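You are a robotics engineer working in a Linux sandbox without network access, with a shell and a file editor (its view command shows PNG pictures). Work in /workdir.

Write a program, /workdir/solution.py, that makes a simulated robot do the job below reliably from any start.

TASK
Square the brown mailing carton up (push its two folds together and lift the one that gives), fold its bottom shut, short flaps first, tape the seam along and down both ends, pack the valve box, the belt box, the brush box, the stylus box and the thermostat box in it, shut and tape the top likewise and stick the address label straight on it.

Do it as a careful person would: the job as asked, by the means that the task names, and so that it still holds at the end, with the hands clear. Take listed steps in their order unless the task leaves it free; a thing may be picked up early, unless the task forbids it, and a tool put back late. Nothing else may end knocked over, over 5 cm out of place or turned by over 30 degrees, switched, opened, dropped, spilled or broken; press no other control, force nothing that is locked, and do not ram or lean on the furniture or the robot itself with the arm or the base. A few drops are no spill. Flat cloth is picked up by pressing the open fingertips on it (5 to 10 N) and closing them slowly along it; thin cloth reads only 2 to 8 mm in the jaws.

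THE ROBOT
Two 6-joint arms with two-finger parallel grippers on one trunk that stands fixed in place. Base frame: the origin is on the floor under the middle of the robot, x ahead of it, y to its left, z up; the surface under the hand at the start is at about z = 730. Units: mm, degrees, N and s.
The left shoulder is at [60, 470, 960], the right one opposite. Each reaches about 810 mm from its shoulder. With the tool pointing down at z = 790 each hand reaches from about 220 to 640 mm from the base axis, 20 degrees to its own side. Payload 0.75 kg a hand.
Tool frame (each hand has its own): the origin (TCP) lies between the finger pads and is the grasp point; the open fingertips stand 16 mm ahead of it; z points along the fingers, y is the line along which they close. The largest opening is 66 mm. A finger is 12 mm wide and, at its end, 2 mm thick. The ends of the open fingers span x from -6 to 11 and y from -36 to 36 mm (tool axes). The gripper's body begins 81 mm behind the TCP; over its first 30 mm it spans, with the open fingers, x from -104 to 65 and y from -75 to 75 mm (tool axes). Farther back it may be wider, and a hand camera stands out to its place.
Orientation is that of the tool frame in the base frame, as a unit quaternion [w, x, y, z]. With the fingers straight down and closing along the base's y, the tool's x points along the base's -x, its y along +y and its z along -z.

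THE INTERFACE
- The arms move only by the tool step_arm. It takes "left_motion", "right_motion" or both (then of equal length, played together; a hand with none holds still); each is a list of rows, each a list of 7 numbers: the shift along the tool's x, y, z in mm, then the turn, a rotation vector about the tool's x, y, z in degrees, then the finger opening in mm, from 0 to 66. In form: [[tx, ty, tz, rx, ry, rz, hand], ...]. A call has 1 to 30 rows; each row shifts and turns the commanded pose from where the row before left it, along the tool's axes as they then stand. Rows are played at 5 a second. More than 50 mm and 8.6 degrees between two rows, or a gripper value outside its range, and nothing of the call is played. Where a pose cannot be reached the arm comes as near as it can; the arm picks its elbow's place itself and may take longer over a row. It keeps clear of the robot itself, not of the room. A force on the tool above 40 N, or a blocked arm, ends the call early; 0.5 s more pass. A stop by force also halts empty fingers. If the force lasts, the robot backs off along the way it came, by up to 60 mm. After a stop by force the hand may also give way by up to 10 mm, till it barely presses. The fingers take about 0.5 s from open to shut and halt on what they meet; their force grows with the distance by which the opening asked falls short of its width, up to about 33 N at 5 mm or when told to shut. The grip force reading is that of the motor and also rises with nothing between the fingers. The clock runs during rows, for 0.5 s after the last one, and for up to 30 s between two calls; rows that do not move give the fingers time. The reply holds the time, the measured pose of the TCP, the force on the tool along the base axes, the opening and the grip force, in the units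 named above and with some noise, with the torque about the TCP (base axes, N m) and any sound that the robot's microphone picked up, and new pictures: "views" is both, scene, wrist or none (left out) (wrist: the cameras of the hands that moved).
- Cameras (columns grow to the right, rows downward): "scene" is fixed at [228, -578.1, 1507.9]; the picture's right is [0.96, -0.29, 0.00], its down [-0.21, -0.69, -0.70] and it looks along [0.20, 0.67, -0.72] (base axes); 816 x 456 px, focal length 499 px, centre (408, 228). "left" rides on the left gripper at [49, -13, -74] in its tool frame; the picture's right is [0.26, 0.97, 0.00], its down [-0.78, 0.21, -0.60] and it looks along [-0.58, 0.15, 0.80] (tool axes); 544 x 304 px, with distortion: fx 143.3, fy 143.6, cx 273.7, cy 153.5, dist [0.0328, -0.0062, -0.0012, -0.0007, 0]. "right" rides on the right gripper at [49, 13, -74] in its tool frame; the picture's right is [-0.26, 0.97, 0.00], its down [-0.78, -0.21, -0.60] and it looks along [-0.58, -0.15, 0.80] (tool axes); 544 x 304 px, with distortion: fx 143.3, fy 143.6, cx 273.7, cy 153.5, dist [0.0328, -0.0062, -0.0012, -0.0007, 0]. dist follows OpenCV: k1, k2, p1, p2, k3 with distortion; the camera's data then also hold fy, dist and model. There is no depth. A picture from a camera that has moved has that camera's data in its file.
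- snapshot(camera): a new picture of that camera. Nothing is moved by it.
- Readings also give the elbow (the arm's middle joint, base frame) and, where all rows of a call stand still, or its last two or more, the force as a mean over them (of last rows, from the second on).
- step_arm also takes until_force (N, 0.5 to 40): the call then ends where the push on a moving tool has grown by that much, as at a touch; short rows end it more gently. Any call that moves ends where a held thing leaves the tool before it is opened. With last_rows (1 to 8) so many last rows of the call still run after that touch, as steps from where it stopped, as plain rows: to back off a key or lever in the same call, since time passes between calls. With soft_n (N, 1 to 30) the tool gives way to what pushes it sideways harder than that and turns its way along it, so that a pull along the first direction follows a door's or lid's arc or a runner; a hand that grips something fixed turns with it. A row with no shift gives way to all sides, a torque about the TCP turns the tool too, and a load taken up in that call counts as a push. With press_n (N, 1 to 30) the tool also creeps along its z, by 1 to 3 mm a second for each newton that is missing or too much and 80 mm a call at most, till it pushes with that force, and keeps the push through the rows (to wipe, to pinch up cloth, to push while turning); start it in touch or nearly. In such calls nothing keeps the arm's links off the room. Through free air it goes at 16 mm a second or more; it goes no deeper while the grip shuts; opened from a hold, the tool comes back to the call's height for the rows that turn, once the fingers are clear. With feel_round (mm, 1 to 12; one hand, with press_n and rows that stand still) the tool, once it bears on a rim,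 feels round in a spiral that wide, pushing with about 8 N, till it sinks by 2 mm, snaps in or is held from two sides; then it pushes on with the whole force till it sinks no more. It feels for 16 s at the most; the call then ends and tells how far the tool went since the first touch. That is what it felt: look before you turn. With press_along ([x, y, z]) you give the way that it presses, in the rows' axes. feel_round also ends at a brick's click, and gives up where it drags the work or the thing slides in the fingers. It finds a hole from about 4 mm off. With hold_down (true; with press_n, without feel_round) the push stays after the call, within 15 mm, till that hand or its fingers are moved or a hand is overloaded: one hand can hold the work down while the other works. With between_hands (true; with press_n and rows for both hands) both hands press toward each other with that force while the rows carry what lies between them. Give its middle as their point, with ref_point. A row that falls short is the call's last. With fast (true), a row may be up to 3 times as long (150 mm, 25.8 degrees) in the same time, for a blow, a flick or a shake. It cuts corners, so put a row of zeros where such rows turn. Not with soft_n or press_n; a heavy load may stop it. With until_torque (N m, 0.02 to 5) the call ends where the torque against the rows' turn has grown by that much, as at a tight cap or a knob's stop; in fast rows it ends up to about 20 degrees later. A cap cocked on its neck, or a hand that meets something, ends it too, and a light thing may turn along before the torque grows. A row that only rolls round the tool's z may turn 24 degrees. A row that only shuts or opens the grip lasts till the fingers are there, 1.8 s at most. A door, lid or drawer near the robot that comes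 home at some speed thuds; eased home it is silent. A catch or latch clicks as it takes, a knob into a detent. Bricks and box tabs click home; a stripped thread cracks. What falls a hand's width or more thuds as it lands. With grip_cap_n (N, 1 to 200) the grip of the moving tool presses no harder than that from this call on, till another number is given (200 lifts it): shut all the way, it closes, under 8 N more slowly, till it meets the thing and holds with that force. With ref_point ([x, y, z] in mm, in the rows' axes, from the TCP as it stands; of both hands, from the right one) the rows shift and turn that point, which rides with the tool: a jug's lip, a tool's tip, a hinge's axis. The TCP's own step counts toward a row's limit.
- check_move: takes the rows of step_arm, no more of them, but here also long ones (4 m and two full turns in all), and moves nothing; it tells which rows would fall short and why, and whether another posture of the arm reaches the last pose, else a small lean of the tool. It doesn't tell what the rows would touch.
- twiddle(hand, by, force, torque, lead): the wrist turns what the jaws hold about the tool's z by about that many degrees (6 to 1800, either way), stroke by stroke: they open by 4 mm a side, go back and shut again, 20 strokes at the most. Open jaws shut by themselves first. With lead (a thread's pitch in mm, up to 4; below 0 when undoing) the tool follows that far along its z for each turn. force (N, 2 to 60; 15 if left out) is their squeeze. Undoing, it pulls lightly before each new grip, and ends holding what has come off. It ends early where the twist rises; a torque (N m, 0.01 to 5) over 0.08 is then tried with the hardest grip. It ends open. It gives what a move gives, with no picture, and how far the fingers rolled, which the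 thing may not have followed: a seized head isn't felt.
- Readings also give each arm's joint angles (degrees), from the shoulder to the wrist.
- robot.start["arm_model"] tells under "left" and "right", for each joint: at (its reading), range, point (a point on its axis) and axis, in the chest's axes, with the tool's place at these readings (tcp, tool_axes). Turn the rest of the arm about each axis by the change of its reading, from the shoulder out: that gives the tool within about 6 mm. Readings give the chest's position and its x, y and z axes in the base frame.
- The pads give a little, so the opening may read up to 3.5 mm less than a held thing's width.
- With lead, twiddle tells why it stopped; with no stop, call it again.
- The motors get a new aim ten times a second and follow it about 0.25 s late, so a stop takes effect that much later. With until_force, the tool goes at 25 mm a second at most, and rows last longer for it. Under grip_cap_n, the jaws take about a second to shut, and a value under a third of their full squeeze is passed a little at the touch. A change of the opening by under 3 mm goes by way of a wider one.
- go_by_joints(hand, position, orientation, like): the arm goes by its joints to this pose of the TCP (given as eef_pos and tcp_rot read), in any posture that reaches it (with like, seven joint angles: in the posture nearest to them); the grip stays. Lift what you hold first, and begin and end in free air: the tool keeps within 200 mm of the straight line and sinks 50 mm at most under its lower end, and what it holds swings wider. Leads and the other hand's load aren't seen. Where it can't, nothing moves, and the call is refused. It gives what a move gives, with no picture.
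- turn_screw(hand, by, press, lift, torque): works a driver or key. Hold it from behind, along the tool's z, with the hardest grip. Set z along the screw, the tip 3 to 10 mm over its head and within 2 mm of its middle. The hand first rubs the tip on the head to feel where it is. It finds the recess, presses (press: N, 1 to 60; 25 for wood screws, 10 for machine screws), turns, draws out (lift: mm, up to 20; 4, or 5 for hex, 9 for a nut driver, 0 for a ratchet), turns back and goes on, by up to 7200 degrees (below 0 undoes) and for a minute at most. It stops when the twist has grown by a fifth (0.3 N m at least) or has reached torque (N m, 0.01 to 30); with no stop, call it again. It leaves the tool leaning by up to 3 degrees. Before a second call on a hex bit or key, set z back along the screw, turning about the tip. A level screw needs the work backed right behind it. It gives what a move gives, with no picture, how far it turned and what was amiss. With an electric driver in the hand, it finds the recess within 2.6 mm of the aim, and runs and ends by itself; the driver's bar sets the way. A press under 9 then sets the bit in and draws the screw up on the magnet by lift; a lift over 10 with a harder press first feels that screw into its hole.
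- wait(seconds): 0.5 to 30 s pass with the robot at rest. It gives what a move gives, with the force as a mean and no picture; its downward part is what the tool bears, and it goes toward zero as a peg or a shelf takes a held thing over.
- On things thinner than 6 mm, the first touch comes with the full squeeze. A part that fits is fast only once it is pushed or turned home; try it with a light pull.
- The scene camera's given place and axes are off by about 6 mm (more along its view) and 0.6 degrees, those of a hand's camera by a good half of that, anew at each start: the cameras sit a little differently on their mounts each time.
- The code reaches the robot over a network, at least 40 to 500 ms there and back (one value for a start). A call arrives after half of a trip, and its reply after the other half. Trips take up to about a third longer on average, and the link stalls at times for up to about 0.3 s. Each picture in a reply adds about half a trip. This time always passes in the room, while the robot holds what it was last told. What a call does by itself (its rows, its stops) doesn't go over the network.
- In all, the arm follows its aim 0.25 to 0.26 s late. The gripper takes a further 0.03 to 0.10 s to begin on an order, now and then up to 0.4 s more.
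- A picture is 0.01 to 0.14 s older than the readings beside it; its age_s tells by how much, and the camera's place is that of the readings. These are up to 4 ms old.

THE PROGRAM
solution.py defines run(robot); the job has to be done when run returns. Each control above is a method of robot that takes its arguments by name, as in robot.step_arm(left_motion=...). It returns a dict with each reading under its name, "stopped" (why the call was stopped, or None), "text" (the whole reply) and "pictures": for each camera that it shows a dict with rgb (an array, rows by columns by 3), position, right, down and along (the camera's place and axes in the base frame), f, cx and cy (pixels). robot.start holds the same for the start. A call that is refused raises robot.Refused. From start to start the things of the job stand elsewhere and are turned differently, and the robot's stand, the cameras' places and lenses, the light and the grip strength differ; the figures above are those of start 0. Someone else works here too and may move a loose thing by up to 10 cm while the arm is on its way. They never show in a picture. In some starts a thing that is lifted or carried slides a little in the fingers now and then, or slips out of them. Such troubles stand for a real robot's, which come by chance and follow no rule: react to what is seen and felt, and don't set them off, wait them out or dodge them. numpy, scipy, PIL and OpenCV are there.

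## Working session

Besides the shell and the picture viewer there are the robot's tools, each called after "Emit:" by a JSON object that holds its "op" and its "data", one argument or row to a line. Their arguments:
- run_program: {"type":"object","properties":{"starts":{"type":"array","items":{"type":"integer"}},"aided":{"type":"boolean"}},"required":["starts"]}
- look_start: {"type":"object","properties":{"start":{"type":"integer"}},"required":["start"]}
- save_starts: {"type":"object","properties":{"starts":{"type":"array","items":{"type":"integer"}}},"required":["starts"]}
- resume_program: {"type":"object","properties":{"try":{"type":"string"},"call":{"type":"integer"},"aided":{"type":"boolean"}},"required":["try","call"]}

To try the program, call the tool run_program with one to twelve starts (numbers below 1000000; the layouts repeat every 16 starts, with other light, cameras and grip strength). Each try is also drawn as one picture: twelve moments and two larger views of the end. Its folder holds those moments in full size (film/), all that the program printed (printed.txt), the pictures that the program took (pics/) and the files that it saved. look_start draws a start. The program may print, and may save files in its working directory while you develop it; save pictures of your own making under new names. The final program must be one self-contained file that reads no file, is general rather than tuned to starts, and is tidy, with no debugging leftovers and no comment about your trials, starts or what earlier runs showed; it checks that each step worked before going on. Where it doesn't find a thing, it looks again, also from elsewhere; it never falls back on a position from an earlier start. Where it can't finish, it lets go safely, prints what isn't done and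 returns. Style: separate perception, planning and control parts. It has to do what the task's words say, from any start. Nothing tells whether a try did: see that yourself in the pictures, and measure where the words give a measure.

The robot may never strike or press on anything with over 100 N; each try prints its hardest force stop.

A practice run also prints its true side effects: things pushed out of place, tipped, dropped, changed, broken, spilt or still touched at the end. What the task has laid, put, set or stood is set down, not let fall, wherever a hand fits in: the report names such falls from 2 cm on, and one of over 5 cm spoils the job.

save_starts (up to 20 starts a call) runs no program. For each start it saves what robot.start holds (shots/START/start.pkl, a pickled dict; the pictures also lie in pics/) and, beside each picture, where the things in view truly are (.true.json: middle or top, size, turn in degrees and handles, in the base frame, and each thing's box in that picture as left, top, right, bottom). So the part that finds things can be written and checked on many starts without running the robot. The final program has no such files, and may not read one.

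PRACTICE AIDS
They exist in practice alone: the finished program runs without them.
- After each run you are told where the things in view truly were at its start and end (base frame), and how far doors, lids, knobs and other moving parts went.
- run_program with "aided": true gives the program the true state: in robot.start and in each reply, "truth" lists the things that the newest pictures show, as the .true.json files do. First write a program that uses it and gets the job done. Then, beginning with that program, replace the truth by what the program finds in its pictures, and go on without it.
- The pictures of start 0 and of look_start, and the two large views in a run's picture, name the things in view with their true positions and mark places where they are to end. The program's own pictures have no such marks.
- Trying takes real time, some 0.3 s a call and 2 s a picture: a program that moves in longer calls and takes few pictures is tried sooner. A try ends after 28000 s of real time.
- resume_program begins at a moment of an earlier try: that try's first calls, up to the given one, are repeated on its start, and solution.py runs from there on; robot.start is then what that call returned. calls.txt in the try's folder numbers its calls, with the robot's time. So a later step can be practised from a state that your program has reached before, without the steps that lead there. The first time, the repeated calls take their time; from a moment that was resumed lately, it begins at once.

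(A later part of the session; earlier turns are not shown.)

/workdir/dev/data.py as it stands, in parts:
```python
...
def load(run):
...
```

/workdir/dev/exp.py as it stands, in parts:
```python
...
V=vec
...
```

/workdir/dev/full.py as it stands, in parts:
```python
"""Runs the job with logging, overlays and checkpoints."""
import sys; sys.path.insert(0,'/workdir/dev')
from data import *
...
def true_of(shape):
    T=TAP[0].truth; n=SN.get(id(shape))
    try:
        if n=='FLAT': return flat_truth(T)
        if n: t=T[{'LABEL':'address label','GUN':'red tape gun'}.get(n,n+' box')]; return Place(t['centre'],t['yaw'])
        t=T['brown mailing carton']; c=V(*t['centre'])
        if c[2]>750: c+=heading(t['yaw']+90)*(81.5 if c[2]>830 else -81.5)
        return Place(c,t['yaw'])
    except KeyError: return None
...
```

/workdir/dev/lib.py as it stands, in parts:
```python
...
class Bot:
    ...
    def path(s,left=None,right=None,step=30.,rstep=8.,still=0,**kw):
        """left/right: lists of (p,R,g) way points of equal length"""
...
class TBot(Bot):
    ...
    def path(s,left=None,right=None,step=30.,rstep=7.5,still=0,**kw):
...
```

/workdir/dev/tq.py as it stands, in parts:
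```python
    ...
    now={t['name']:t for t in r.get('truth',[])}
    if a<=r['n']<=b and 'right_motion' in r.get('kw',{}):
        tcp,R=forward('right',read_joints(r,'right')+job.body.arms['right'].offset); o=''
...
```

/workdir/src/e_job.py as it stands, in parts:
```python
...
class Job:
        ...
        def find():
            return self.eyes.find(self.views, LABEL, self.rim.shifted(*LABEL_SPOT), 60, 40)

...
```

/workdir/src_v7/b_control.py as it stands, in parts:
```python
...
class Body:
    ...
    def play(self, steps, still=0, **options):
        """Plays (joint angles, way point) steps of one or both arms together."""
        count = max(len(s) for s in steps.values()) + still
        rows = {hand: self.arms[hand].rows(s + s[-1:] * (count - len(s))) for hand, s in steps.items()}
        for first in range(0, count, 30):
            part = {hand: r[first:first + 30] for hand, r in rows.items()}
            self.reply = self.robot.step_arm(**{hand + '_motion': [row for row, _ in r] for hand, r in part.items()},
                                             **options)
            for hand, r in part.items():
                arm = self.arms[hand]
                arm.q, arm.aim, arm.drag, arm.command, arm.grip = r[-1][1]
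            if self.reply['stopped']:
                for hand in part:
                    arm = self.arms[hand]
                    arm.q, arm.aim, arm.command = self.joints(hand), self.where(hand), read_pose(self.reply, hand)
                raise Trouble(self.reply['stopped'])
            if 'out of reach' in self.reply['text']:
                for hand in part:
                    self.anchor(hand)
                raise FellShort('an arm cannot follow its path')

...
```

```bash
cd /workdir/runs; cat 076_start63/dev.txt | cut -c1-220 | sed -n '/STEP 5/,$p'
```

```text
STEP 5 fold the long bottom flaps call 112 t=224
  114 -- across l dp [5. 4. 7.] F [ 0.  2. 24.] 0.0 r dp [-2.  1. -1.] F [1. 2. 1.] 0.0
  117 -- long l dp [5. 4. 7.] F [-3.  2. 25.] 0.0 r dp [-4.  2.  5.] F [ 3.  5. 16.] 0.0
  121 -- long l dp [4. 3. 9.] F [-0.  5. 23.] 0.0 r dp [-4.  1.  5.] F [ 3.  2. 14.] 0.0
  128 carton (355,28,-84.7) -1 44 58 0.77 223 guess (353,30,-87.6) true (353,31,-85.0) 2 95 93 54 53
STEP 6 tape the bottom call 128 t=272
  142 carton (388,-36,-55.6) 2 55 66 0.86 248 guess (385,-35,-56.5) true (389,-33,-54.0) 2 95 93 53 53
  146 -- held l dp [1. 2. 1.] F [ 3. -6. 12.] 64.7 r dp [-0.  1. -1.] F [2. 2. 2.] 0.2
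  149 carton (391,-32,-55.5) 2 82 68 0.76 116 guess (388,-36,-55.6) true (391,-32,-54.0) 2 95 93 90 90
  152 see GUN (354,-413,8.9) 0.78 73 guess (363,-410,9.2) true (365,-410,10.0)
  155 see GUN (359,-408,10.2) 0.57 50 guess (354,-413,8.9) true (365,-410,10.0)
Trouble with "tape the bottom": an arm cannot follow its path
   at ['tape:202', 'take_gun:470', 'play:186'] call 159
   bB=90 fB=90 lB=95 rB=93 lT=0 bW=92 lW=88 rW=88
  176 -- gun in hand None [-42.  -17.5  20. ]
STEP 6 tape the bottom call 185 t=373
  189 carton (389,-31,-55.9) 2 55 62 0.82 232 guess (388,-36,-55.6) true (389,-28,-55.0) 2 95 93 54 53
  192 -- held l dp [-2. -4.  1.] F [ 2. -4. 16.] 64.6 r dp [ 0. -0.  2.] F [ 0.  1. -1.] 0.2
  195 carton (389,-29,-56.7) 1 90 68 0.75 114 guess (389,-31,-55.9) true (389,-27,-54.0) 2 95 93 90 90
  198 see GUN (379,-395,16.8) 0.75 85 guess (354,-413,8.9) true (393,-390,19.0)
  203 see GUN (389,-390,18.7) 0.71 63 guess (379,-395,16.8) true (393,-390,19.0)
  214 -- gun in hand None [-42.  -17.5  20. ]
Trouble with "tape the bottom": the tape gun has slipped in the fingers
   at ['tape:203', 'tape:496'] call 214
   bB=90 fB=90 lB=95 rB=93 lT=0 bW=92 lW=88 rW=88
  226 -- gun in hand [-7.  0.  1.] [-42.  -17.5  20. ]
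STEP 6 tape the bottom call 241 t=473
  245 carton (387,-28,-55.7) 1 51 70 0.75 185 guess (389,-31,-55.9) true (386,-24,-56.0) 2 95 92 54 53
  247 -- held l dp [-0.  0.  1.] F [ 2. -3. 15.] 65.0 r dp [-1. -1. -6.] F [ 2.  3. -4.] 21.7
  250 carton NOT FOUND true (386,-24,-56.0) 2 95 92 90 90
  253 carton NOT FOUND true (386,-24,-56.0) 2 95 92 90 90
  256 carton NOT FOUND true (386,-24,-56.0) 2 95 92 90 90
Trouble with "tape the bottom": a long flap does not lie flat
   at ['tape:200', 'check_shut:219'] call 256
   bB=90 fB=90 lB=95 rB=92 lT=0 bW=92 lW=88 rW=88
STEP 5 fold the long bottom flaps call 262 t=503
  266 carton (385,-23,-55.9) -1 44 66 0.68 175 guess (387,-28,-55.7) true (383,-19,-56.0) 2 95 92 54 53
  280 carton (358,38,-84.1) 2 55 55 0.90 240 guess (349,39,-85.7) true (356,41,-83.0) 2 95 92 53 53
  282 -- across l dp [ 5. -1. 18.] F [-2.  2. 31.] 0.0 r dp [2. 0. 1.] F [ 2.  0. -2.] 0.0
  285 -- long l dp [ 6. -2. 18.] F [-4.  1. 30.] 0.0 r dp [ 6. -3.  5.] F [ 1. -5. 18.] 0.0
  289 -- long l dp [ 0. -0.  9.] F [-3.  5. 25.] 0.0 r dp [ 7. -3.  5.] F [ 1. -3. 16.] 0.0
  296 carton (359,39,-84.0) 2 51 81 0.89 231 guess (358,38,-84.1) true (357,42,-83.0) 2 95 92 54 53
STEP 6 tape the bottom call 296 t=578
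  309 carton (388,-36,-55.6) 2 55 70 0.92 257 guess (385,-35,-56.5) true (388,-33,-54.0) 2 95 92 53 53
  313 -- held l dp [-6. -2.  0.] F [ 3. -5. 14.] 65.0 r dp [-0. -0. -3.] F [2. 3. 2.] 0.1
  316 carton (388,-33,-56.0) 1 90 68 0.74 114 guess (388,-36,-55.6) true (389,-32,-54.0) 2 95 92 90 90
  319 see GUN (466,-456,-33.5) 0.34 28 guess (379,-395,16.8) true (302,-231,-133.0)
  322 see GUN (481,-460,-32.1) 0.41 34 guess (379,-395,16.8) true (302,-231,-133.0)
  325 see GUN (595,-545,75.0) 0.54 25 guess (379,-395,16.8) true (302,-231,-133.0)
  330 see GUN (618,-574,81.1) 0.08 1 guess (595,-545,75.0) true (302,-231,-133.0)
Trouble with "tape the bottom": it has been moved
   at ['tape:202', 'take_gun:461', '<lambda>:202', 'last_look:114'] call 330
   bB=90 fB=90 lB=95 rB=92 fT=0 lT=0 bW=92 lW=88 rW=88
END 341 648.8
```

```bash
cd /workdir/dev; cat calls.py; cat data.py | head -60; python3 - <<'EOF'
import sys; sys.path.insert(0,'/workdir/dev')
from full import *
for d,rng in (('076_start60',range(196,235)),('076_start63',range(156,242))):
    L=pickle.load(open(f'/workdir/runs/{d}/log.pkl','rb'))
    print(d, L[5].keys())
    for r in L:
        if r['n'] in rng:
            t=r.get('text','')
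            if 'reach' in t: print(r['n'],t[:700].replace('\n',' | '))
EOF
```

```text
"""calls.py RUNGLOB from to [thing]: per-call truth"""
import sys; sys.path.insert(0,'/workdir/dev')
from full import *
L=pickle.load(open(glob.glob(f'/workdir/runs/{sys.argv[1]}/log.pkl')[0],'rb')); T={}
a,b=map(int,sys.argv[2:4]); extra=sys.argv[4:]
for r in L:
    now={t['name']:t for t in r.get('truth',[])}; T.update(now)
    if a<=r['n']<=b and r.get('call') not in('snapshot','wait'):
        kw=r.get('kw',{}); o=[r['n'],''.join(k[0] for k in kw if k.endswith('motion'))+str(max([len(v) for k,v in kw.items() if k.endswith('motion')]+[0]))]
        try:
            p,f=true_carton({**T}); o+=[fmt(p)+('' if 'brown mailing carton' in now else '?'),'z%.0f'%T['brown mailing carton']['centre'][2],*[f'{v:.0f}' for v in f.values()]]
        except Exception as e: pass
        for h in SIDE:
            if h+'_motion' in kw: o+=[h[0],V(*r[h+'_eef_pos']).round().astype(int),V(*r[h+'_force']).round().astype(int),r[h+'_grip_width']]
        for e in extra:
            o+=[(t['centre'],t['yaw']) for n,t in now.items() if e in n]
        print(*o,r.get('heard',''),r.get('stopped') or '')
import sys; sys.path.insert(0,'/workdir/dev')
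from exp import *
def load(run):
    L=pickle.load(open(glob.glob(f'/workdir/runs/{run}/log.pkl')[0],'rb')); views=[]; T={}; last=None
    for r in L:
        if 'left_eef_pos' in r: last=r
        for t in r.get('truth',[]): T.setdefault(t['name'],t)
        for c,p in r.get('pictures',{}).items():
            v=View(c,p,last); v.n=r['n']; v.raw=p['rgb']; v.truth={t['name']:t for t in r.get('truth',[])}; views.append(v)
    for c in RIG_SPREAD:
        vs=[v for v in views if v.camera==c]
        if vs:
            k=colour_cast(vs[:8])
            for v in vs: v.cast=k
    return views,T
def flat_truth(T):
    d=V(*T['brown mailing carton back wall']['pivot']); t=T.get('brown mailing carton') or T['brown mailing carton inside']
    return Place(V(*(d-190*heading(t['yaw']))[:2],730),t['yaw'])
def draw(v,things,window=2,scale=1):
    im=v.raw[...,::-1].copy(); im[(v.clear==0)]//=2; im[(v.clear==0),0]+=40
    im=cv2.resize(im,None,fx=scale,fy=scale,interpolation=cv2.INTER_CUBIC)
    for s,p in things.items():
        l,px,n,f=edges(v,s,p,window)
        for u,ok in zip(v.project(p.origin+l@p.R.T),f): cv2.circle(im,tuple(int(round(x)) for x in (u+.5)*scale-.5),1,(255,255,0) if ok else (0,0,255),-1)
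    return im
def sheet(ims,cols=3,scale=1,out='/workdir/viz/m.png'):
    h,w=ims[0].shape[:2]; ims=[cv2.resize(i,(int(w*scale),int(h*scale)),interpolation=cv2.INTER_AREA) for i in ims]
    while len(ims)%cols: ims.append(ims[0]*0)
    cv2.imwrite(out,np.vstack([np.hstack(ims[i:i+cols]) for i in range(0,len(ims),cols)]))
076_start60 dict_keys(['stopped', 'text', 'taken', 'truth', 'pictures', 'n', 'call', 'kw'])
203 clock: 443.2 | left_eef_pos: [352.6, 368.3, 1189.8] | left_tcp_rot: [0.272, 0.157, 0.949, -0.041] | left_force: [0.4, 0.0, -0.6] | left_moment: [-0.03, -0.05, -0.09] | left_grip_width: 0.2 | left_gripper_force: 25.3 | left_joint angles: [19.7, -25.8, 0.0, 95.6, -0.9, 78.4, 0.8] | left_elbow: [-9.6, 497.3, 1255.6] | right_eef_pos: [279.8, -447.8, 759.5] | right_tcp_rot: [-0.011, 0.997, -0.076, -0.006] | right_force: [1.0, 0.2, 1.2] | right_moment: [-0.16, -0.01, -0.08] | right_grip_width: 21.9 | right_gripper_force: 33.2 | right_joint angles: [4.6, 12.0, 0.0, 148.1, 3.9, 20.4, -170.4] | right_elbow: [182.3, -458.6, 1241.4] | right hand out of reach, approached as far as the arm can: row 19 (row 19: the arm would meet the robo
225 clock: 482.7 | left_eef_pos: [358.1, 364.9, 1189.5] | left_tcp_rot: [0.268, 0.157, 0.95, -0.041] | left_force: [-1.3, 1.2, -0.1] | left_moment: [0.02, 0.01, -0.07] | left_grip_width: 0.2 | left_gripper_force: 25.7 | left_joint angles: [20.1, -24.5, 0.0, 94.6, -1.0, 78.6, 1.1] | left_elbow: [-6.0, 494.0, 1255.8] | right_eef_pos: [284.1, -449.0, 754.9] | right_tcp_rot: [-0.008, 0.998, -0.059, 0.005] | right_force: [1.6, 3.2, 1.2] | right_moment: [0.08, -0.06, -0.05] | right_grip_width: 21.4 | right_gripper_force: 32.6 | right_joint angles: [4.7, 13.1, 0.0, 148.1, 2.4, 18.1, -170.9] | right_elbow: [189.2, -460.3, 1240.1] | right hand out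 of reach, approached as far as the arm can: row 19 (row 19: the arm would meet the robot's 
076_start63 dict_keys(['stopped', 'text', 'taken', 'truth', 'pictures', 'n', 'call', 'kw'])
158 clock: 322.3 | left_eef_pos: [357.9, 17.2, 928.0] | left_tcp_rot: [0.214, 0.6, 0.761, -0.126] | left_force: [1.9, -2.9, 12.9] | left_moment: [-0.06, -0.15, 0.02] | left_grip_width: 65.0 | left_gripper_force: 0.1 | left_joint angles: [54.1, 22.5, 0.0, 89.3, 10.7, 40.7, -28.8] | left_elbow: [158.0, 332.3, 1213.7] | right_eef_pos: [321.1, -425.6, 750.3] | right_tcp_rot: [0.014, 0.996, 0.084, -0.001] | right_force: [-1.3, -1.4, -5.0] | right_moment: [-0.01, -0.05, -0.12] | right_grip_width: 21.6 | right_gripper_force: 26.2 | right_joint angles: [10.9, 18.1, 0.0, 139.3, -4.2, 22.9, -174.9] | right_elbow: [208.6, -443.4, 1226.0] | right hand out of reach, approached as far as the arm can: row 1 (row 1: joint 6 at its end (1 is at 
```

```bash
cd /workdir/dev; python3 - <<'EOF'
import sys; sys.path.insert(0,'/workdir/dev')
from full import *
for d,rng in (('076_start60',range(196,256)),('076_start63',range(154,262))):
    L=pickle.load(open(f'/workdir/runs/{d}/log.pkl','rb'))
    print(d)
    for r in L:
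        if r['n'] in rng and r['call']!='snapshot':
            t=r.get('text','')
            g=[(x['centre'],x['yaw']) for x in r.get('truth',[]) if x['name']=='red tape gun']
            if 'right_motion' in r['kw'] or r['call']!='step_arm':
                print(r['n'],r['call'][:4],len(r['kw'].get('right_motion',[])),V(*r['right_eef_pos']).round(),V(*r['right_joint angles']).round(),r['right_grip_width'],r.get('heard',''),r.get('stopped') or '',g,t[t.find('right hand out'):][:400].replace('\n',' | ') if 'reach' in t else '')
EOF
cat ../src/a_geometry.py
```

```text
076_start60
197 step 7 [ 529. -509. 1197.] [  0. -14.   0. 118.  40. -19. -78.] 21.9   [([520.0, -562.0, 1155.0], -92.0)] 
198 step 4 [ 530. -526. 1225.] [   0.  -15.    0.  113.   63.  -19. -122.] 21.9   [([515.0, -587.0, 1204.0], -99.0)] 
199 step 5 [ 531. -533. 1265.] [   0.  -15.    0.  105.   90.  -19. -174.] 21.9   [([514.0, -594.0, 1272.0], -102.0)] 
200 step 12 [ 454. -537. 1245.] [ -38.  -15.    0.  107.   89.   69. -172.] 21.9   [([488.0, -594.0, 1253.0], -52.0)] 
201 step 7 [ 362. -452. 1050.] [ -38.  -11.    0.  142.   85.   87. -172.] 21.9   [([405.0, -490.0, 1018.0], -33.0)] 
202 step 9 [ 411. -489.  941.] [ -38.   20.    0.  132.   85.   87. -171.] 21.9   [([443.0, -518.0, 893.0], -28.0)] 
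203 step 19 [ 280. -448.  760.] [   5.   12.    0.  148.    4.   20. -170.] 21.9   [([343.0, -440.0, 765.0], -9.0)] right hand out of reach, approached as far as the arm can: row 19 (row 19: the arm would meet the robot's body; short by 13.0 mm and 4.0 degrees) | right joints allow a turn about the tool's z of: [340.0, 0.0] | chest position: [-0.0, 0.1, 959.9] | chest axes: [[1.0, 0.0, 0.0], [0.0, 1.0, 0.0], [0.0, 0.0, 1.0]]
204 go_b 0 [ 279. -448.  759.] [   5.   12.    0.  148.    4.   21. -170.] 21.9   [([342.0, -440.0, 765.0], -9.0)] 
206 go_b 0 [ 279. -448.  759.] [   5.   12.    0.  148.    4.   21. -170.] 21.9   [([342.0, -440.0, 765.0], -9.0)] 
207 step 1 [ 280. -449.  778.] [   4.    7.    0.  148.    3.   25. -170.] 22.1   [([344.0, -441.0, 778.0], -9.0)] 
208 step 3 [ 281. -449.  828.] [   4.   -4.    0.  146.    2.   39. -169.] 21.4   [([345.0, -440.0, 813.0], -8.0)] 
209 step 3 [ 280. -450.  879.] [   4.  -13.    0.  142.    1.   52. -168.] 21.4   [([339.0, -440.0, 847.0], -8.0)] 
210 step 3 [ 277. -452.  929.] [   4.  -20.    0.  137.    1.   64. -167.] 21.3   [([333.0, -441.0, 890.0], -8.0)] 
211 step 3 [ 278. -452.  979.] [   4.  -24.    0.  129.    1.   75. -166.] 21.3   [([334.0, -441.0, 939.0], -8.0)] 
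212 step 3 [ 277. -452. 1029.] [   4.  -26.    0.  121.    0.   85. -166.] 21.3   [([333.0, -442.0, 989.0], -8.0)] 
213 go_b 0 [ 277. -452. 1029.] [   4.  -26.    0.  121.    0.   86. -166.] 21.3   [([333.0, -442.0, 990.0], -8.0)] 
215 step 30 [ 536. -466. 1225.] [  0. -15.   0. 113.   0.  -9. -12.] 21.3   [([580.0, -497.0, 1168.0], -10.0)] 
216 step 3 [ 537. -467. 1257.] [  0. -14.   0. 113.  -3. -18.   2.] 21.3   [([575.0, -488.0, 1192.0], 0.0)] 
217 wait 0 [ 537. -469. 1258.] [ -0. -14.   0. 112.  -1. -18.   2.] 21.3   [([576.0, -490.0, 1193.0], 0.0)] 
219 step 7 [ 531. -511. 1194.] [  0. -14.   0. 118.  39. -19. -75.] 21.3   [([547.0, -570.0, 1149.0], -59.0)] 
220 step 4 [ 533. -526. 1219.] [   0.  -14.    0.  113.   63.  -19. -119.] 21.3   [([542.0, -595.0, 1195.0], -73.0)] 
221 step 5 [ 533. -534. 1261.] [   0.  -14.    0.  105.   89.  -19. -170.] 21.3   [([541.0, -606.0, 1264.0], -78.0)] 
222 step 12 [ 456. -538. 1237.] [ -37.  -14.    0.  108.   89.   69. -171.] 21.3   [([515.0, -582.0, 1242.0], -28.0)] 
223 step 7 [ 361. -451. 1046.] [ -38.  -10.    0.  142.   85.   87. -171.] 21.3   [([421.0, -468.0, 1011.0], 1.0)] 
224 step 9 [ 412. -489.  940.] [ -37.   20.    0.  131.   85.   87. -171.] 21.3   [([460.0, -496.0, 888.0], 21.0)] 
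225 step 19 [ 284. -449.  755.] [   5.   13.    0.  148.    2.   18. -171.] 21.4   [([350.0, -440.0, 762.0], -8.0)] right hand out of reach, approached as far as the arm can: row 19 (row 19: the arm would meet the robot's body; short by 9.0 mm and 2.0 degrees) | right joints allow a turn about the tool's z of: [340.0, 0.0] | chest position: [-0.0, 0.1, 959.9] | chest axes: [[1.0, 0.0, 0.0], [0.0, 1.0, 0.0], [0.0, 0.0, 1.0]]
226 go_b 0 [ 284. -448.  755.] [   5.   13.    0.  148.    3.   18. -172.] 21.4   [([350.0, -439.0, 762.0], -7.0)] 
227 go_b 0 [ 284. -448.  755.] [   5.   13.    0.  148.    3.   18. -172.] 21.3   [([350.0, -439.0, 762.0], -7.0)] 
228 step 1 [ 283. -450.  773.] [   5.    8.    0.  148.    2.   23. -170.] 21.4   [([350.0, -441.0, 773.0], -7.0)] 
229 step 3 [ 284. -450.  825.] [   5.   -4.    0.  146.    1.   37. -170.] 21.4   [([351.0, -439.0, 809.0], -6.0)] 
230 step 3 [ 284. -450.  874.] [   5.  -13.    0.  142.    1.   50. -169.] 21.4   [([346.0, -439.0, 843.0], -6.0)] 
231 step 3 [ 283. -451.  925.] [   5.  -19.    0.  137.    0.   62. -168.] 21.3   [([341.0, -439.0, 884.0], -6.0)] 
232 step 3 [ 282. -451.  975.] [   5.  -24.    0.  130.    0.   73. -168.] 21.3   [([340.0, -439.0, 934.0], -6.0)] 
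233 step 3 [ 282. -452. 1024.] [   4.  -26.    0.  122.    0.   83. -168.] 21.3   [([340.0, -439.0, 983.0], -6.0)] 
234 go_b 0 [ 282. -452. 1025.] [   4.  -26.    0.  122.    0.   84. -168.] 21.3   [([340.0, -439.0, 984.0], -6.0)] 
235 step 19 [ 309. -206. 1133.] [ 47. -19.   0. 102.  -1.  65.   0.] 21.3   [([306.0, -239.0, 1064.0], -136.0)] 
236 wait 0 [ 309. -206. 1134.] [ 47. -19.   0. 102.  -1.  65.   1.] 21.3   [([306.0, -239.0, 1065.0], -137.0)] 
242 step 1 [ 308. -205. 1137.] [ 47. -19.   0. 101.  -1.  65.   1.] 21.3   [([304.0, -238.0, 1067.0], -137.0)] 
243 wait 0 [ 308. -205. 1137.] [ 47. -19.   0. 101.  -1.  65.   1.] 21.3   [([304.0, -237.0, 1068.0], -137.0)] 
245 step 4 [ 384. -173. 1127.] [ 38.   3.   0.  76.  10.  81. -28.] 21.3   [([387.0, -216.0, 1065.0], -115.0)] 
246 wait 0 [ 384. -173. 1127.] [ 38.   4.   0.  75.  10.  82. -28.] 21.3   [([386.0, -215.0, 1066.0], -115.0)] 
248 step 7 [ 226. -197. 1148.] [ 74. -28.   0. 108. -27.  69.  45.] 21.3   [([223.0, -225.0, 1075.0], -179.0)] 
249 wait 0 [ 226. -198. 1148.] [ 74. -28.   0. 109. -28.  69.  45.] 21.3   [([224.0, -225.0, 1075.0], -175.0)] 
255 go_b 0 [ 226. -198. 1148.] [ 74. -28.   0. 109. -28.  69.  45.] 21.3   [([224.0, -226.0, 1074.0], -173.0)] 
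076_start63
154 step 3 [ 319. -436.  810.] [   9.    5.    0.  140.   -4.   35. -172.] 44.6   [([365.0, -410.0, 759.0], 10.0)] 
156 step 7 [ 324. -429.  750.] [  10.   18.    0.  139.   -4.   22. -174.] 44.7   [([365.0, -410.0, 759.0], 10.0)] 
157 step 3 [ 324. -429.  750.] [  10.   18.    0.  140.   -4.   22. -174.] 22.7   [([367.0, -408.0, 759.0], 9.0)] 
158 step 18 [ 321. -426.  750.] [  11.   18.    0.  139.   -4.   23. -175.] 21.6   [([364.0, -406.0, 759.0], 7.0)] right hand out of reach, approached as far as the arm can: row 1 (row 1: joint 6 at its end (1 is at the shoulder); short by 12.0 mm and 6.0 degrees) | right joints allow a turn about the tool's z of: [350.0, 0.0] | chest position: [-0.0, -0.2, 959.9] | chest axes: [[1.0, 0.0, 0.0001], [0.0, 1.0, 0.0001], [-0.0001, -0.0001, 1.0]]
159 go_b 0 [ 321. -426.  750.] [  11.   18.    0.  139.   -5.   23. -175.] 21.7   [([364.0, -406.0, 759.0], 8.0)] 
164 go_b 0 [ 321. -426.  751.] [  11.   18.    0.  139.   -5.   23. -175.] 21.7   [([364.0, -406.0, 759.0], 7.0)] 
165 step 1 [ 320. -426.  769.] [  11.   14.    0.  139.   -4.   27. -173.] 21.7   [([365.0, -407.0, 774.0], 5.0)] 
166 step 3 [ 323. -428.  821.] [  11.    4.    0.  138.   -4.   39. -173.] 21.6   [([370.0, -407.0, 813.0], 4.0)] 
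167 step 3 [ 322. -430.  870.] [  11.   -4.    0.  135.   -4.   50. -173.] 21.7   [([368.0, -407.0, 848.0], 5.0)] 
168 step 3 [ 321. -432.  920.] [  11.  -10.    0.  130.   -4.   62. -173.] 21.7   [([367.0, -408.0, 896.0], 4.0)] 
169 step 3 [ 320. -433.  972.] [  11.  -15.    0.  123.   -4.   72. -173.] 21.7   [([365.0, -408.0, 947.0], 4.0)] 
170 step 3 [ 322. -433. 1021.] [  11.  -17.    0.  115.   -4.   82. -173.] 21.7   [([367.0, -408.0, 995.0], 4.0)] 
171 go_b 0 [ 322. -433. 1022.] [  11.  -17.    0.  115.   -4.   82. -173.] 21.7   [([366.0, -408.0, 995.0], 4.0)] 
173 step 30 [ 538. -450. 1203.] [  2. -14.   0. 113.  -4.  -3. -11.] 21.6   [([561.0, -493.0, 1157.0], -13.0)] 
174 step 5 [ 536. -452. 1253.] [  2. -14.   0. 113.  -3. -18.   1.] 21.7   [([570.0, -487.0, 1208.0], 1.0)] 
175 wait 0 [ 537. -452. 1253.] [  2. -14.   0. 113.  -3. -18.   1.] 21.6   [([568.0, -487.0, 1207.0], 1.0)] 
177 step 16 [ 532. -494. 1193.] [  1. -14.   0. 118.  36. -18.  78.] 21.6   [([563.0, -464.0, 1195.0], 36.0)] 
178 step 9 [ 534. -512. 1220.] [  1. -14.   0. 113.  59. -18. 121.] 21.6   [([560.0, -518.0, 1266.0], -17.0)] 
179 step 11 [ 535. -520. 1263.] [  1. -14.   0. 105.  87. -18. 172.] 21.6   [([543.0, -584.0, 1284.0], -66.0)] 
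180 step 12 [ 453. -412. 1228.] [-20. -14.   0. 108.  86.  70. 172.] 21.6   [([506.0, -438.0, 1263.0], 0.0)] 
181 step 8 [ 352. -365. 1007.] [-20.   0.   0. 140.  82.  87. 172.] 21.6   [([417.0, -373.0, 996.0], 27.0)] 
182 step 9 [ 401. -384.  928.] [-20.  25.   0. 130.  84.  90. 169.] 26.6   [([467.0, -386.0, 922.0], 32.0)] 
183 step 19 [ 324. -427.  751.] [ 10.  18.   0. 139.  -3.  23. 172.] 19.6   [([392.0, -388.0, 762.0], 18.0)] 
184 step 3 [ 321. -429.  749.] [ 10.  18.   0. 140.  -4.  22. 172.] 45.1   [([393.0, -390.0, 759.0], 19.0)] 
185 step 6 [ 325. -434.  860.] [ 10.  -3.   0. 136.  -4.  47. 172.] 45.1   [([393.0, -390.0, 759.0], 19.0)] 
186 step 29 [ 306. -214. 1138.] [ 48. -21.   0. 103.  -4.  65.   2.] 0.2   [] 
187 wait 0 [ 306. -214. 1139.] [ 48. -21.   0. 102.  -4.  65.   2.] 0.2   [] 
193 step 1 [ 307. -208. 1140.] [ 49. -20.   0. 101.  -4.  66.   2.] 0.2   [] 
194 wait 0 [ 307. -208. 1140.] [ 49. -20.   0. 101.  -4.  66.   2.] 0.2   [] 
196 step 9 [ 185. -458. 1000.] [  8. -76.   0. 151.  -1.  71.  -4.] 0.2   [] 
197 wait 0 [ 184. -458. 1000.] [  7. -76.   0. 151.  -1.  71.  -4.] 0.2   [] 
199 step 24 [ 346. -427.  880.] [ 11.  -2.   0. 129.  -4.  52. 171.] 44.6   [([393.0, -390.0, 759.0], 19.0)] 
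200 step 3 [ 345. -425.  810.] [ 11.   9.   0. 134.  -4.  37. 172.] 44.6   [([393.0, -390.0, 759.0], 19.0)] 
201 step 1 [ 347. -423.  809.] [ 11.   9.   0. 133.  -3.  37. 170.] 44.6   [([393.0, -390.0, 759.0], 19.0)] 
202 step 1 [ 347. -425.  811.] [ 11.   9.   0. 133.  -4.  38. 171.] 44.6   [([393.0, -390.0, 759.0], 19.0)] 
204 step 7 [ 358. -416.  751.] [ 12.  21.   0. 132.  -4.  27. 172.] 44.6   [([393.0, -390.0, 759.0], 19.0)] 
205 step 3 [ 358. -416.  750.] [ 12.  22.   0. 132.  -4.  27. 172.] 21.8   [([392.0, -389.0, 759.0], 19.0)] 
206 step 18 [ 414. -364.  903.] [-16.  30.   0. 124.  82.  88. 172.] 21.8   [([463.0, -395.0, 887.0], -24.0)] 
207 step 9 [ 378. -353. 1005.] [-15.   6.   0. 132.  82.  88. 171.] 21.8   [([430.0, -385.0, 1004.0], -22.0)] 
208 step 7 [ 444. -381. 1236.] [-15. -15.   0. 107.  86.  70. 172.] 21.8   [([472.0, -423.0, 1272.0], -40.0)] 
209 step 12 [ 534. -519. 1270.] [  1. -15.   0. 105.  85. -17. 171.] 21.8   [([513.0, -566.0, 1290.0], -111.0)] 
210 step 11 [ 532. -508. 1230.] [  2. -15.   0. 113.  58. -18. 121.] 21.8   [([526.0, -505.0, 1268.0], -173.0)] 
211 step 9 [ 530. -492. 1201.] [  2. -15.   0. 118.  36. -18.  80.] 21.8   [([528.0, -463.0, 1202.0], 84.0)] 
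212 step 16 [ 526. -449. 1176.] [  2. -15.   0. 122.  -5. -18.   2.] 21.8   [([518.0, -485.0, 1135.0], -177.0)] 
213 wait 0 [ 526. -449. 1176.] [  2. -15.   0. 122.  -5. -18.   2.] 21.8   [([518.0, -485.0, 1135.0], -175.0)] 
219 go_b 0 [ 526. -449. 1176.] [  2. -15.   0. 122.  -5. -18.   2.] 21.8   [([517.0, -485.0, 1134.0], -175.0)] 
220 step 1 [ 515. -450. 1182.] [  2. -17.   0. 123.  -5. -17.   2.] 21.8   [([507.0, -485.0, 1141.0], -172.0)] 
221 step 3 [ 515. -452. 1232.] [  2. -19.   0. 115. -10.  -6.   7.] 21.8   [([507.0, -485.0, 1191.0], -174.0)] 
222 go_b 0 [ 516. -453. 1233.] [  2. -19.   0. 115.  -9.  -6.   5.] 21.8   [([507.0, -486.0, 1191.0], -169.0)] 
224 step 2 [ 536. -453. 1258.] [  2. -14.   0. 112.  -4. -18.   2.] 21.8   [([535.0, -488.0, 1215.0], 3.0)] 
225 wait 0 [ 536. -453. 1259.] [  2. -14.   0. 112.  -4. -18.   2.] 21.8   [([535.0, -488.0, 1216.0], 3.0)] 
227 step 16 [ 532. -495. 1197.] [  1. -14.   0. 118.  36. -18.  80.] 21.8   [([530.0, -466.0, 1197.0], 83.0)] 
228 step 9 [ 534. -512. 1225.] [  1. -14.   0. 113.  58. -18. 122.] 21.8   [([528.0, -508.0, 1262.0], -171.0)] 
229 step 11 [ 535. -520. 1265.] [  1. -14.   0. 105.  86. -18. 171.] 21.8   [([514.0, -566.0, 1286.0], -112.0)] 
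230 step 12 [ 449. -384. 1234.] [-15. -14.   0. 108.  86.  69. 171.] 21.8   [([476.0, -427.0, 1270.0], -41.0)] 
231 step 7 [ 384. -356. 1002.] [-16.   7.   0. 131.  82.  88. 171.] 21.8   [([435.0, -389.0, 1001.0], -24.0)] 
232 step 9 [ 422. -368.  900.] [-16.  31.   0. 122.  82.  88. 171.] 21.8   [([471.0, -400.0, 886.0], -25.0)] 
233 step 19 [ 374. -384.  784.] [ 12.  18.   0. 126.  10.  37. 171.] 23.2  stopped in row 19 (right hand): the force on the tool passed its limit at 40 N (the readings are from after the stop); the commanded pose is now the measured one [([417.0, -367.0, 808.0], 1.0)] 
234 go_b 0 [ 374. -384.  784.] [ 12.  18.   0. 126.  10.  37. 171.] 23.1   [([417.0, -367.0, 808.0], 1.0)] 
235 step 1 [ 378. -387.  807.] [ 11.  15.   0. 125.   9.  40. 173.] 22.0   [([425.0, -364.0, 823.0], 8.0)] 
236 step 3 [ 378. -389.  856.] [ 11.   8.   0. 123.   6.  50. 174.] 22.0   [([428.0, -361.0, 854.0], 12.0)] 
237 step 3 [ 378. -390.  905.] [ 11.   2.   0. 119.   6.  59. 174.] 21.9   [([426.0, -357.0, 890.0], 16.0)] 
238 step 3 [ 377. -391.  956.] [ 11.  -3.   0. 114.   5.  69. 174.] 21.9   [([420.0, -355.0, 931.0], 21.0)] 
239 step 3 [ 378. -392. 1006.] [ 11.  -5.   0. 107.   4.  78. 174.] 21.7   [([415.0, -355.0, 972.0], 25.0)] 
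240 step 3 [ 376. -393. 1057.] [ 11.  -7.   0.  98.   4.  88. 174.] 21.7   [([412.0, -355.0, 1024.0], 26.0)] 
241 go_b 0 [ 376. -393. 1057.] [ 11.  -7.   0.  98.   4.  88. 174.] 21.7   [([412.0, -355.0, 1024.0], 26.0)] 
242 step 29 [ 306. -210. 1134.] [ 49. -20.   0. 102.  -4.  66.   2.] 21.7   [([304.0, -235.0, 1076.0], -132.0)] 
243 wait 0 [ 306. -210. 1134.] [ 49. -20.   0. 102.  -4.  66.   2.] 21.7   [([304.0, -235.0, 1076.0], -131.0)] 
248 step 1 [ 306. -208. 1136.] [ 49. -20.   0. 101.  -4.  66.   2.] 21.7   [([303.0, -233.0, 1079.0], -131.0)] 
249 wait 0 [ 306. -208. 1136.] [ 49. -19.   0. 101.  -4.  66.   2.] 21.7   [([304.0, -232.0, 1080.0], -130.0)] 
251 step 4 [ 381. -176. 1125.] [ 40.   3.   0.  76.   7.  82. -28.] 21.7   [([384.0, -208.0, 1075.0], -113.0)] 
252 wait 0 [ 381. -175. 1126.] [ 40.   3.   0.  76.   7.  82. -28.] 21.7   [([384.0, -207.0, 1075.0], -113.0)] 
254 step 7 [ 229. -200. 1152.] [ 75. -28.   0. 108. -30.  70.  45.] 21.7   [([225.0, -223.0, 1088.0], -157.0)] 
255 wait 0 [ 230. -200. 1152.] [ 75. -28.   0. 109. -30.  70.  46.] 21.7   [([225.0, -224.0, 1087.0], -145.0)] 
261 go_b 0 [ 229. -201. 1151.] [ 75. -28.   0. 109. -30.  70.  46.] 21.7   [([225.0, -224.0, 1087.0], -144.0)] 
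from functools import partial
from itertools import product

import numpy as np
import cv2
from scipy.spatial import ConvexHull
from scipy.spatial.transform import Rotation


# ======================================================================================
# Geometry and kinematics (mm, degrees, N; base frame unless told otherwise)
# ======================================================================================

def vec(*a):
    return np.array(a, float)


X, Y, Z = np.eye(3)


def unit(v):
    return np.asarray(v, float) / np.linalg.norm(v)


def cos_sin(angle):
    return np.cos(np.radians(angle)), np.sin(np.radians(angle))


def heading(angle):
    return vec(*cos_sin(angle), 0)


def bearing(v):
    return np.degrees(np.arctan2(v[1], v[0]))


def wrap(angle, period=360.0):
    return (angle + period / 2) % period - period / 2


def rx(angle):
    c, s = cos_sin(angle)
    return np.array([[1, 0, 0], [0, c, -s], [0, s, c]])


def ry(angle):
    c, s = cos_sin(angle)
    return np.array([[c, 0, s], [0, 1, 0], [-s, 0, c]])


def rz(angle):
    c, s = cos_sin(angle)
    return np.array([[c, -s, 0], [s, c, 0], [0, 0, 1]])


def rot(rotvec):
    return cv2.Rodrigues(np.radians(np.asarray(rotvec, float)))[0]


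def rotvec(R):
    return Rotation.from_matrix(R).as_rotvec(degrees=True)


def cross(a, b):
    return vec(a[1] * b[2] - a[2] * b[1], a[2] * b[0] - a[0] * b[2], a[0] * b[1] - a[1] * b[0])


def pointing(yaw, pitch, roll=0.0):
    """Tool axes with the fingers toward `yaw`, `pitch` below level; at roll 0 they close sideways."""
    return rz(yaw) @ ry(90 + pitch) @ rz(roll)


SIDE = {'left': 1, 'right': -1}
JOINT_LOW = vec(-175, -104, 2, -175, -105, -175)
JOINT_HIGH = vec(175, 70, 178, 175, 126, 175)
JOINT_SIGN = {'left': vec(-1, 1, 1, -1, 1, -1), 'right': np.ones(6)}
UPPER_ARM, FOREARM, WRIST_TO_TCP = vec(60, 0, 300), 300.0, 200.0


def shoulder(hand):
    return vec(60, 470 * SIDE[hand], 960)


def chain(hand, q):
    """Points and directions of the six joint axes, and the tool pose."""
    R1 = rz(q[0])
    R2 = R1 @ ry(q[1])
    R3 = R2 @ ry(q[2])
    R4 = R3 @ rz(q[3])
    R6 = R4 @ ry(q[4]) @ rz(q[5])
    base = shoulder(hand)
    elbow = base + R2 @ UPPER_ARM
    wrist = elbow + FOREARM * R3[:, 2]
    points = np.array([base, base, elbow, wrist, wrist, wrist])
    axes = np.array([Z, R1[:, 1], R1[:, 1], R3[:, 2], R4[:, 1], R6[:, 2]])
    return points, axes, wrist + WRIST_TO_TCP * R6[:, 2], R6


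def forward(hand, q):
    return chain(hand, q)[2:]


def postures(hand, p, R):
    """All joint vectors (elbow up) that put the tool at this pose; the wrist's roll may lie beyond its stops."""
    w = p - WRIST_TO_TCP * R[:, 2] - shoulder(hand)
    upper, d = np.linalg.norm(UPPER_ARM), np.linalg.norm(w)
    if not 60 < d < upper + FOREARM - 1:
        return []
    crook = np.degrees(np.arctan2(UPPER_ARM[0], UPPER_ARM[2]))
    q1 = bearing(w)
    q2 = np.degrees(np.arctan2(np.hypot(w[0], w[1]), w[2])
                    - np.arccos((upper ** 2 + d ** 2 - FOREARM ** 2) / (2 * upper * d))) - crook
    q3 = 180 + crook - np.degrees(np.arccos((upper ** 2 + FOREARM ** 2 - d ** 2) / (2 * upper * FOREARM)))
    M = (rz(q1) @ ry(q2 + q3)).T @ R
    found = []
    for s in (1, -1):
        q = vec(q1, q2, q3, bearing(s * M[:2, 2]), s * np.degrees(np.arccos(np.clip(M[2, 2], -1, 1))),
                bearing((-s * M[2, 0], s * M[2, 1])))
        if (q >= JOINT_LOW)[:5].all() and (q <= JOINT_HIGH)[:5].all():
            found.append(q)
    return found


def inverse(hand, p, R, near=vec(0, 0, 90, 0, 60, 0)):
    found = (vec(*q[:5], near[5] + wrap(q[5] - near[5])) for q in postures(hand, p, R))
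    return min(found, key=lambda q: np.abs(q - near)[3:].sum(), default=None)


def between(a, b, share):
    """A posture on the way from a to b. While the wrist passes through straight, the other joints pause."""
    q = a + share * (b - a)
    if a[4] * b[4] < 0:
        band = min(12 / abs(a[4] - b[4]), 0.3)
        first, last = np.clip(a[4] / (a[4] - b[4]) + vec(-band, band), 0, 1)
        others = [0, 1, 2, 3, 5]
        q[others] = (a + (min(share, first) + max(share - last, 0)) / (first + 1 - last) * (b - a))[others]
    return q


def read_pose(reply, hand):
    w, x, y, z = reply[hand + '_tcp_rot']
    return vec(*reply[hand + '_eef_pos']), Rotation.from_quat([x, y, z, w]).as_matrix()


def read_joints(reply, hand):
    coarse = vec(*reply[hand + '_joint angles'])[[0, 1, 3, 4, 5, 6]] * JOINT_SIGN[hand]
    fine = inverse(hand, *read_pose(reply, hand), coarse)
    return fine if fine is not None and np.abs(fine - coarse).max() < 1 else coarse
```

```bash
cd /workdir/dev; python3 gv.py 076; sed -n '/STEP 1 /,/STEP 2 /p' ../runs/076_start51/dev.txt | cut -c1-200; cd ../runs; grep -B8 "it has been moved" 0[5-7]*/dev.txt | grep -E "Trouble" | cut -c1-110
```

```text
076 50 189 taped 1.00 
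   128,-1,-50/-2R 129,-3,-30/-1R 127,-3,-9/-1R 130,1,22/-3 99,-4,23/3 72,-6,14/5R 39,-6,14/3R -19,-5,14/7RR -53,-2,14/9R -89,2,14/9R -131,5,-13/51 -125,1,-25/50R -125,-0,-20/50 -124,2,-31/50 -124,3,-47/50R
076 50 444 taped 1.00 
   128,3,-48/-2R 129,6,-31/-1R 127,10,-9/-2R 133,17,22/-2 100,12,22/3 72,9,14/5RR 38,9,15/3R -21,6,15/6RR -56,7,14/9R -93,9,14/9RR -137,13,-15/50 -126,12,-18/52R -126,17,-13/52R -125,21,-21/53 -125,19,-36/54
076 51 264 taped 1.00 
   128,-5,-53/-1R 128,-4,-33/-1R 128,-4,-13/-1R 130,-0,21/-3 99,-8,20/2 73,-8,14/5R 38,-6,14/3R -16,-7,14/7RR -51,-7,14/9R -88,-4,14/10R -132,3,-8/51 -127,-4,-26/48R -126,-2,-25/48 -125,0,-31/48 -126,1,-49/48R
076 51 519 taped 0.57 
   127,2,-48/-2R 128,6,-29/-1R 127,7,-8/-1R 132,7,25/-3 102,1,24/2 77,-2,14/5R 41,-3,14/3R -15,-3,14/7R -47,-1,14/10R -87,2,14/9R -129,7,-12/50 -126,-11,-29/47SR -127,-8,-25/47 -128,-4,-32/47 -126,-4,-49/48RSR
076 51 601 taped 1.00 
   127,-4,-47/-2R 127,1,-27/-1R 126,3,-7/-2R 133,4,24/-2 100,-4,25/3 73,-3,14/5R 41,-4,13/3R -18,-1,14/7R -52,-1,14/10R -87,6,14/10R -133,12,-10/50 -127,-9,-29/48R -126,-7,-21/48 -126,-6,-31/48 -127,-6,-46/48R
076 56 207 taped 1.00 
   126,-7,-47/-0R 126,-5,-48/-0 126,-7,-29/-0R 128,-7,-8/0R 132,-3,25/-2 100,-9,23/3 69,-7,14/5RR 37,-5,14/4R -18,-2,14/7RR -55,-1,14/10R -94,-1,14/9R -135,7,-8/51 -124,9,-23/48R -124,11,-19/48 -124,9,-32/48 -124,10,-47/48R
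076 56 447 taped 1.00 
   128,2,-48/-0R 127,0,-30/-0R 128,4,-9/0R 132,11,22/-2 99,3,22/3 73,-2,14/6RR 37,-4,14/4R -20,-6,14/7RR -51,-4,14/10R -93,-1,14/9RR -134,4,-12/51 -127,-10,-30/47R -126,-10,-29/47 -127,-7,-38/47R -125,-8,-53/48SR
076 57 192 taped 1.00 
   129,-4,-52/1R 127,-2,-53/1 128,-2,-34/1R 128,-5,-11/0R 130,-1,21/-2 97,-7,25/3 71,-11,14/6R 40,-8,14/4R -20,-6,14/7R -54,-5,14/10R -93,-4,14/10R -136,5,-10/51R -125,4,-30/48R -126,3,-30/48 -125,6,-31/47 -125,5,-34/48 -124,6,-49/49R
076 57 460 taped 1.00 
   130,-5,-50/1R 127,-4,-31/1SRSR 127,-2,-9/1R 132,-4,23/-2 95,-6,26/2 67,-9,14/5RR 35,-5,14/4R -23,-6,14/7RR -56,-4,14/10R -96,-2,14/10RR -136,1,-12/52 -128,-14,-27/48 -125,-14,-22/49R -126,-12,-31/49 -128,-10,-51/48RSR
076 60 190 Trouble with " 
   127,-10,-51/-2R 126,-9,-30/-2R 127,-11,-9/-2R 132,-4,23/-3 105,-11,23/3 74,-12,14/5R 41,-9,14/4R -17,-6,14/7RR -51,-3,14/9R -89,-1,14/9R -128,3,-9/51 -127,-4,-26/48R -126,-1,-24/47 -125,1,-32/48 -126,2,-51/48R
076 61 195 taped 1.00 
   128,-11,-49/-1R 130,-13,-30/-1R 128,-5,-12/-1R 132,1,21/-1 101,-4,22/4 74,-1,14/6R 39,0,14/4R -18,-1,14/7R -51,2,14/11R -92,5,14/10R -135,12,-6/50 -137,15,-9/51 -124,6,-13/52R -123,8,-4/52 -125,6,-20/52R -123,6,-38/52R
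076 61 455 taped 1.00 
   129,-11,-54/-1R 127,-3,-33/-2SR 127,2,-9/-2R 132,5,21/-2 102,-3,22/3 73,-0,14/5R 40,-1,14/4R -18,-2,14/7R -55,-1,14/10R -89,1,14/11R -137,13,-14/50 -125,12,-23/51R -127,11,-19/50 -126,8,-26/51 -127,12,-46/51R
076 62 220 taped 1.00 
   126,-8,-50/-1R 126,-5,-31/-0R 127,-6,-9/-0R 128,0,24/-2 95,-5,24/3 67,-5,14/6RR 33,-9,14/4R -24,-2,14/7R -60,-1,14/10R -96,3,14/10R -138,8,-11/51 -126,5,-16/53R -126,4,-15/52 -127,1,-26/52R -126,1,-42/52R
076 62 469 taped 1.00 
   127,-5,-50/0R 127,-5,-29/1SRSR 126,-4,-9/0R 129,-0,23/-1 94,-8,25/3 66,-2,14/5RR 33,-5,14/4R -25,-6,14/7RR -61,-4,14/9R -98,4,14/10R -140,6,-13/50 -127,2,-18/52R -126,-4,-14/52R -128,-6,-27/51R -127,-6,-42/52R
STEP 1 square the carton up call 35 t=77
  39 see FLAT (403,-90,-66.8) 0.99 211 guess (402,-89,-66.7) true (406,-89,-67.0)
  43 see FLAT (404,-90,-66.5) 0.84 79 guess (403,-90,-66.8) true (406,-89,-67.0)
  44 -- press l dp [-0. -1.  3.] F [-1. -1.  7.] 0.0 r dp [-1. -0.  5.] F [-6. -6. 19.] 0.0
  46 -- slid l dp [-2. -0.  1.] F [-6.  8.  7.] 0.0 r dp [2. 2. 3.] F [4. 5. 2.] 0.0
  52 see FLAT (368,-106,-87.7) 0.97 212 guess (356,-104,-93.5) true (371,-105,-88.0)
  56 see FLAT (369,-105,-87.6) 0.97 92 guess (368,-106,-87.7) true (371,-105,-88.0)
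  57 -- press l dp [-0.  4.  2.] F [-7.  8. 13.] 0.0 r dp [-1. -2.  6.] F [-10.  -7.  22.] 0.0
  59 -- slid l dp [ 1. -1.  3.] F [ 7. -6.  3.] 0.0 r dp [ 6. -2.  3.] F [6. 1. 2.] 0.0
  65 see FLAT (366,-107,-89.3) 0.97 223 guess (356,-104,-93.5) true (368,-106,-89.0)
  70 see FLAT (367,-106,-89.2) 0.98 92 guess (366,-107,-89.3) true (368,-106,-89.0)
  71 -- press l dp [0. 3. 2.] F [-3.  4. 10.] 0.0 r dp [-1.  1.  5.] F [-4. -7. 21.] 0.0
  73 -- slid l dp [-1. -0.  2.] F [-5.  6.  9.] 0.0 r dp [ 2. -2.  3.] F [8. 1. 2.] 0.0
  79 see FLAT (363,-107,-90.1) 0.99 228 guess (356,-104,-93.5) true (366,-106,-90.0)
  83 see FLAT (365,-106,-90.0) 0.95 71 guess (363,-107,-90.1) true (366,-106,-90.0)
  84 -- press l dp [1. 2. 2.] F [-3.  3. 10.] 0.0 r dp [-1. -2.  5.] F [-7. -8. 20.] 0.0
  86 -- slid l dp [-1. -0.  2.] F [-4.  6. 10.] 0.0 r dp [ 2. -2.  3.] F [6. 1. 2.] 0.0
  92 see FLAT (360,-106,-90.6) 0.99 227 guess (356,-104,-93.5) true (364,-105,-91.0)
Trouble with "square the carton up": the flat carton does not come to a free place
   at ['square:140', 'clear_flat:136'] call 92
   bB=0 fB=0 lB=0 fT=0 lT=0 bW=178 lW=2 rW=2
STEP 1 square the carton up call 99 t=175
  104 see FLAT (361,-105,-90.7) 1.00 68 guess (360,-106,-90.6) true (364,-105,-91.0)
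  105 -- press l dp [-1. -1.  2.] F [-5.  9. 12.] 0.0 r dp [-2.  2.  5.] F [-7. -8. 20.] 0.0
  107 -- slid l dp [-4. -3.  2.] F [-9. 10. 14.] 0.0 r dp [6. 1. 3.] F [6. 1. 3.] 0.0
  113 see FLAT (359,-106,-91.1) 0.99 228 guess (356,-104,-93.5) true (362,-105,-91.0)
  118 see FLAT (360,-105,-91.0) 0.97 65 guess (359,-106,-91.1) true (362,-105,-91.0)
  119 -- press l dp [-0.  1.  2.] F [-4.  7. 15.] 0.0 r dp [4. 2. 6.] F [-8. -8. 20.] 0.0
  121 -- slid l dp [-3. -1.  2.] F [-7.  8. 12.] 0.0 r dp [ 8. -1.  2.] F [6. 2. 1.] 0.0
  127 see FLAT (359,-106,-91.4) 0.99 228 guess (356,-104,-93.5) true (361,-105,-91.0)
  133 see FLAT (359,-107,-89.8) 0.98 142 guess (359,-106,-91.4) true (361,-105,-91.0)
  134 -- felt 1.3 l dp [-1.  2.  1.] F [-8. 11. 17.] 59.5 r dp [-3. -1.  0.] F [-7. -4. 14.] 58.7
  136 -- touch l dp [-0.  2.  1.] F [-10.  13.  17.] 59.1 r dp [ 2. -2.  1.] F [-3. -4.  3.] 59.4
  137 -- lift l dp [5. 1. 2.] F [ 1. 12. 13.] 60.2 r dp [2. 8. 5.] F [  4. -14.  -5.] 59.4
  140 -- up l dp [6. 5. 3.] F [-2. 10. 18.] 60.9 r dp [ 4. -6. -1.] F [-4. -6.  4.] 59.7
  142 -- over l dp [ 1. -3. -3.] F [-0. -0. -5.] 60.3 r dp [ 4. -2.  2.] F [-3. -4.  6.] 59.7
  144 -- bent l dp [ 2. -1. -2.] F [ 1.  0. -4.] 60.3 r dp [ 6. -1.  8.] F [-3. -6. 11.] 59.7
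  150 carton (364,2,-90.7) -3 0.90 177 guess (362,4,-91.4) true (368,0,-91.0) -2
STEP 2 stand it on its top flaps call 150 t=272
061_start0/dev.txt:Trouble with "pack the thermostat box": it has been moved
064_start12/dev.txt:Trouble with "tape the bottom": it has been moved
065_start18/dev.txt:Trouble with "tape the bottom": it has been moved
065_start18/dev.txt:Trouble with "tape the bottom": it has been moved
065_start18/dev.txt:Trouble with "tape the bottom": it has been moved
070_start20/dev.txt:Trouble with "square the carton up": it has been moved
070_start27/dev.txt:Trouble with "pack the belt box": it has been moved
071_start29/dev.txt:Trouble with "pack the belt box": it has been moved
075_start36/dev.txt:Trouble with "pack the stylus box": it has been moved
075_start37/dev.txt:Trouble with "pack the brush box": it has been moved
075_start48/dev.txt:Trouble with "pack the belt box": it has been moved
075_start49/dev.txt:Trouble with "pack the stylus box": it has been moved
076_start56/dev.txt:Trouble with "square the carton up": it has been moved
076_start57/dev.txt:Trouble with "pack the brush box": it has been moved
076_start60/dev.txt:Trouble with "tape the bottom": it has been moved
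076_start61/dev.txt:Trouble with "pack the stylus box": it has been moved
076_start63/dev.txt:Trouble with "tape the bottom": it has been moved
```

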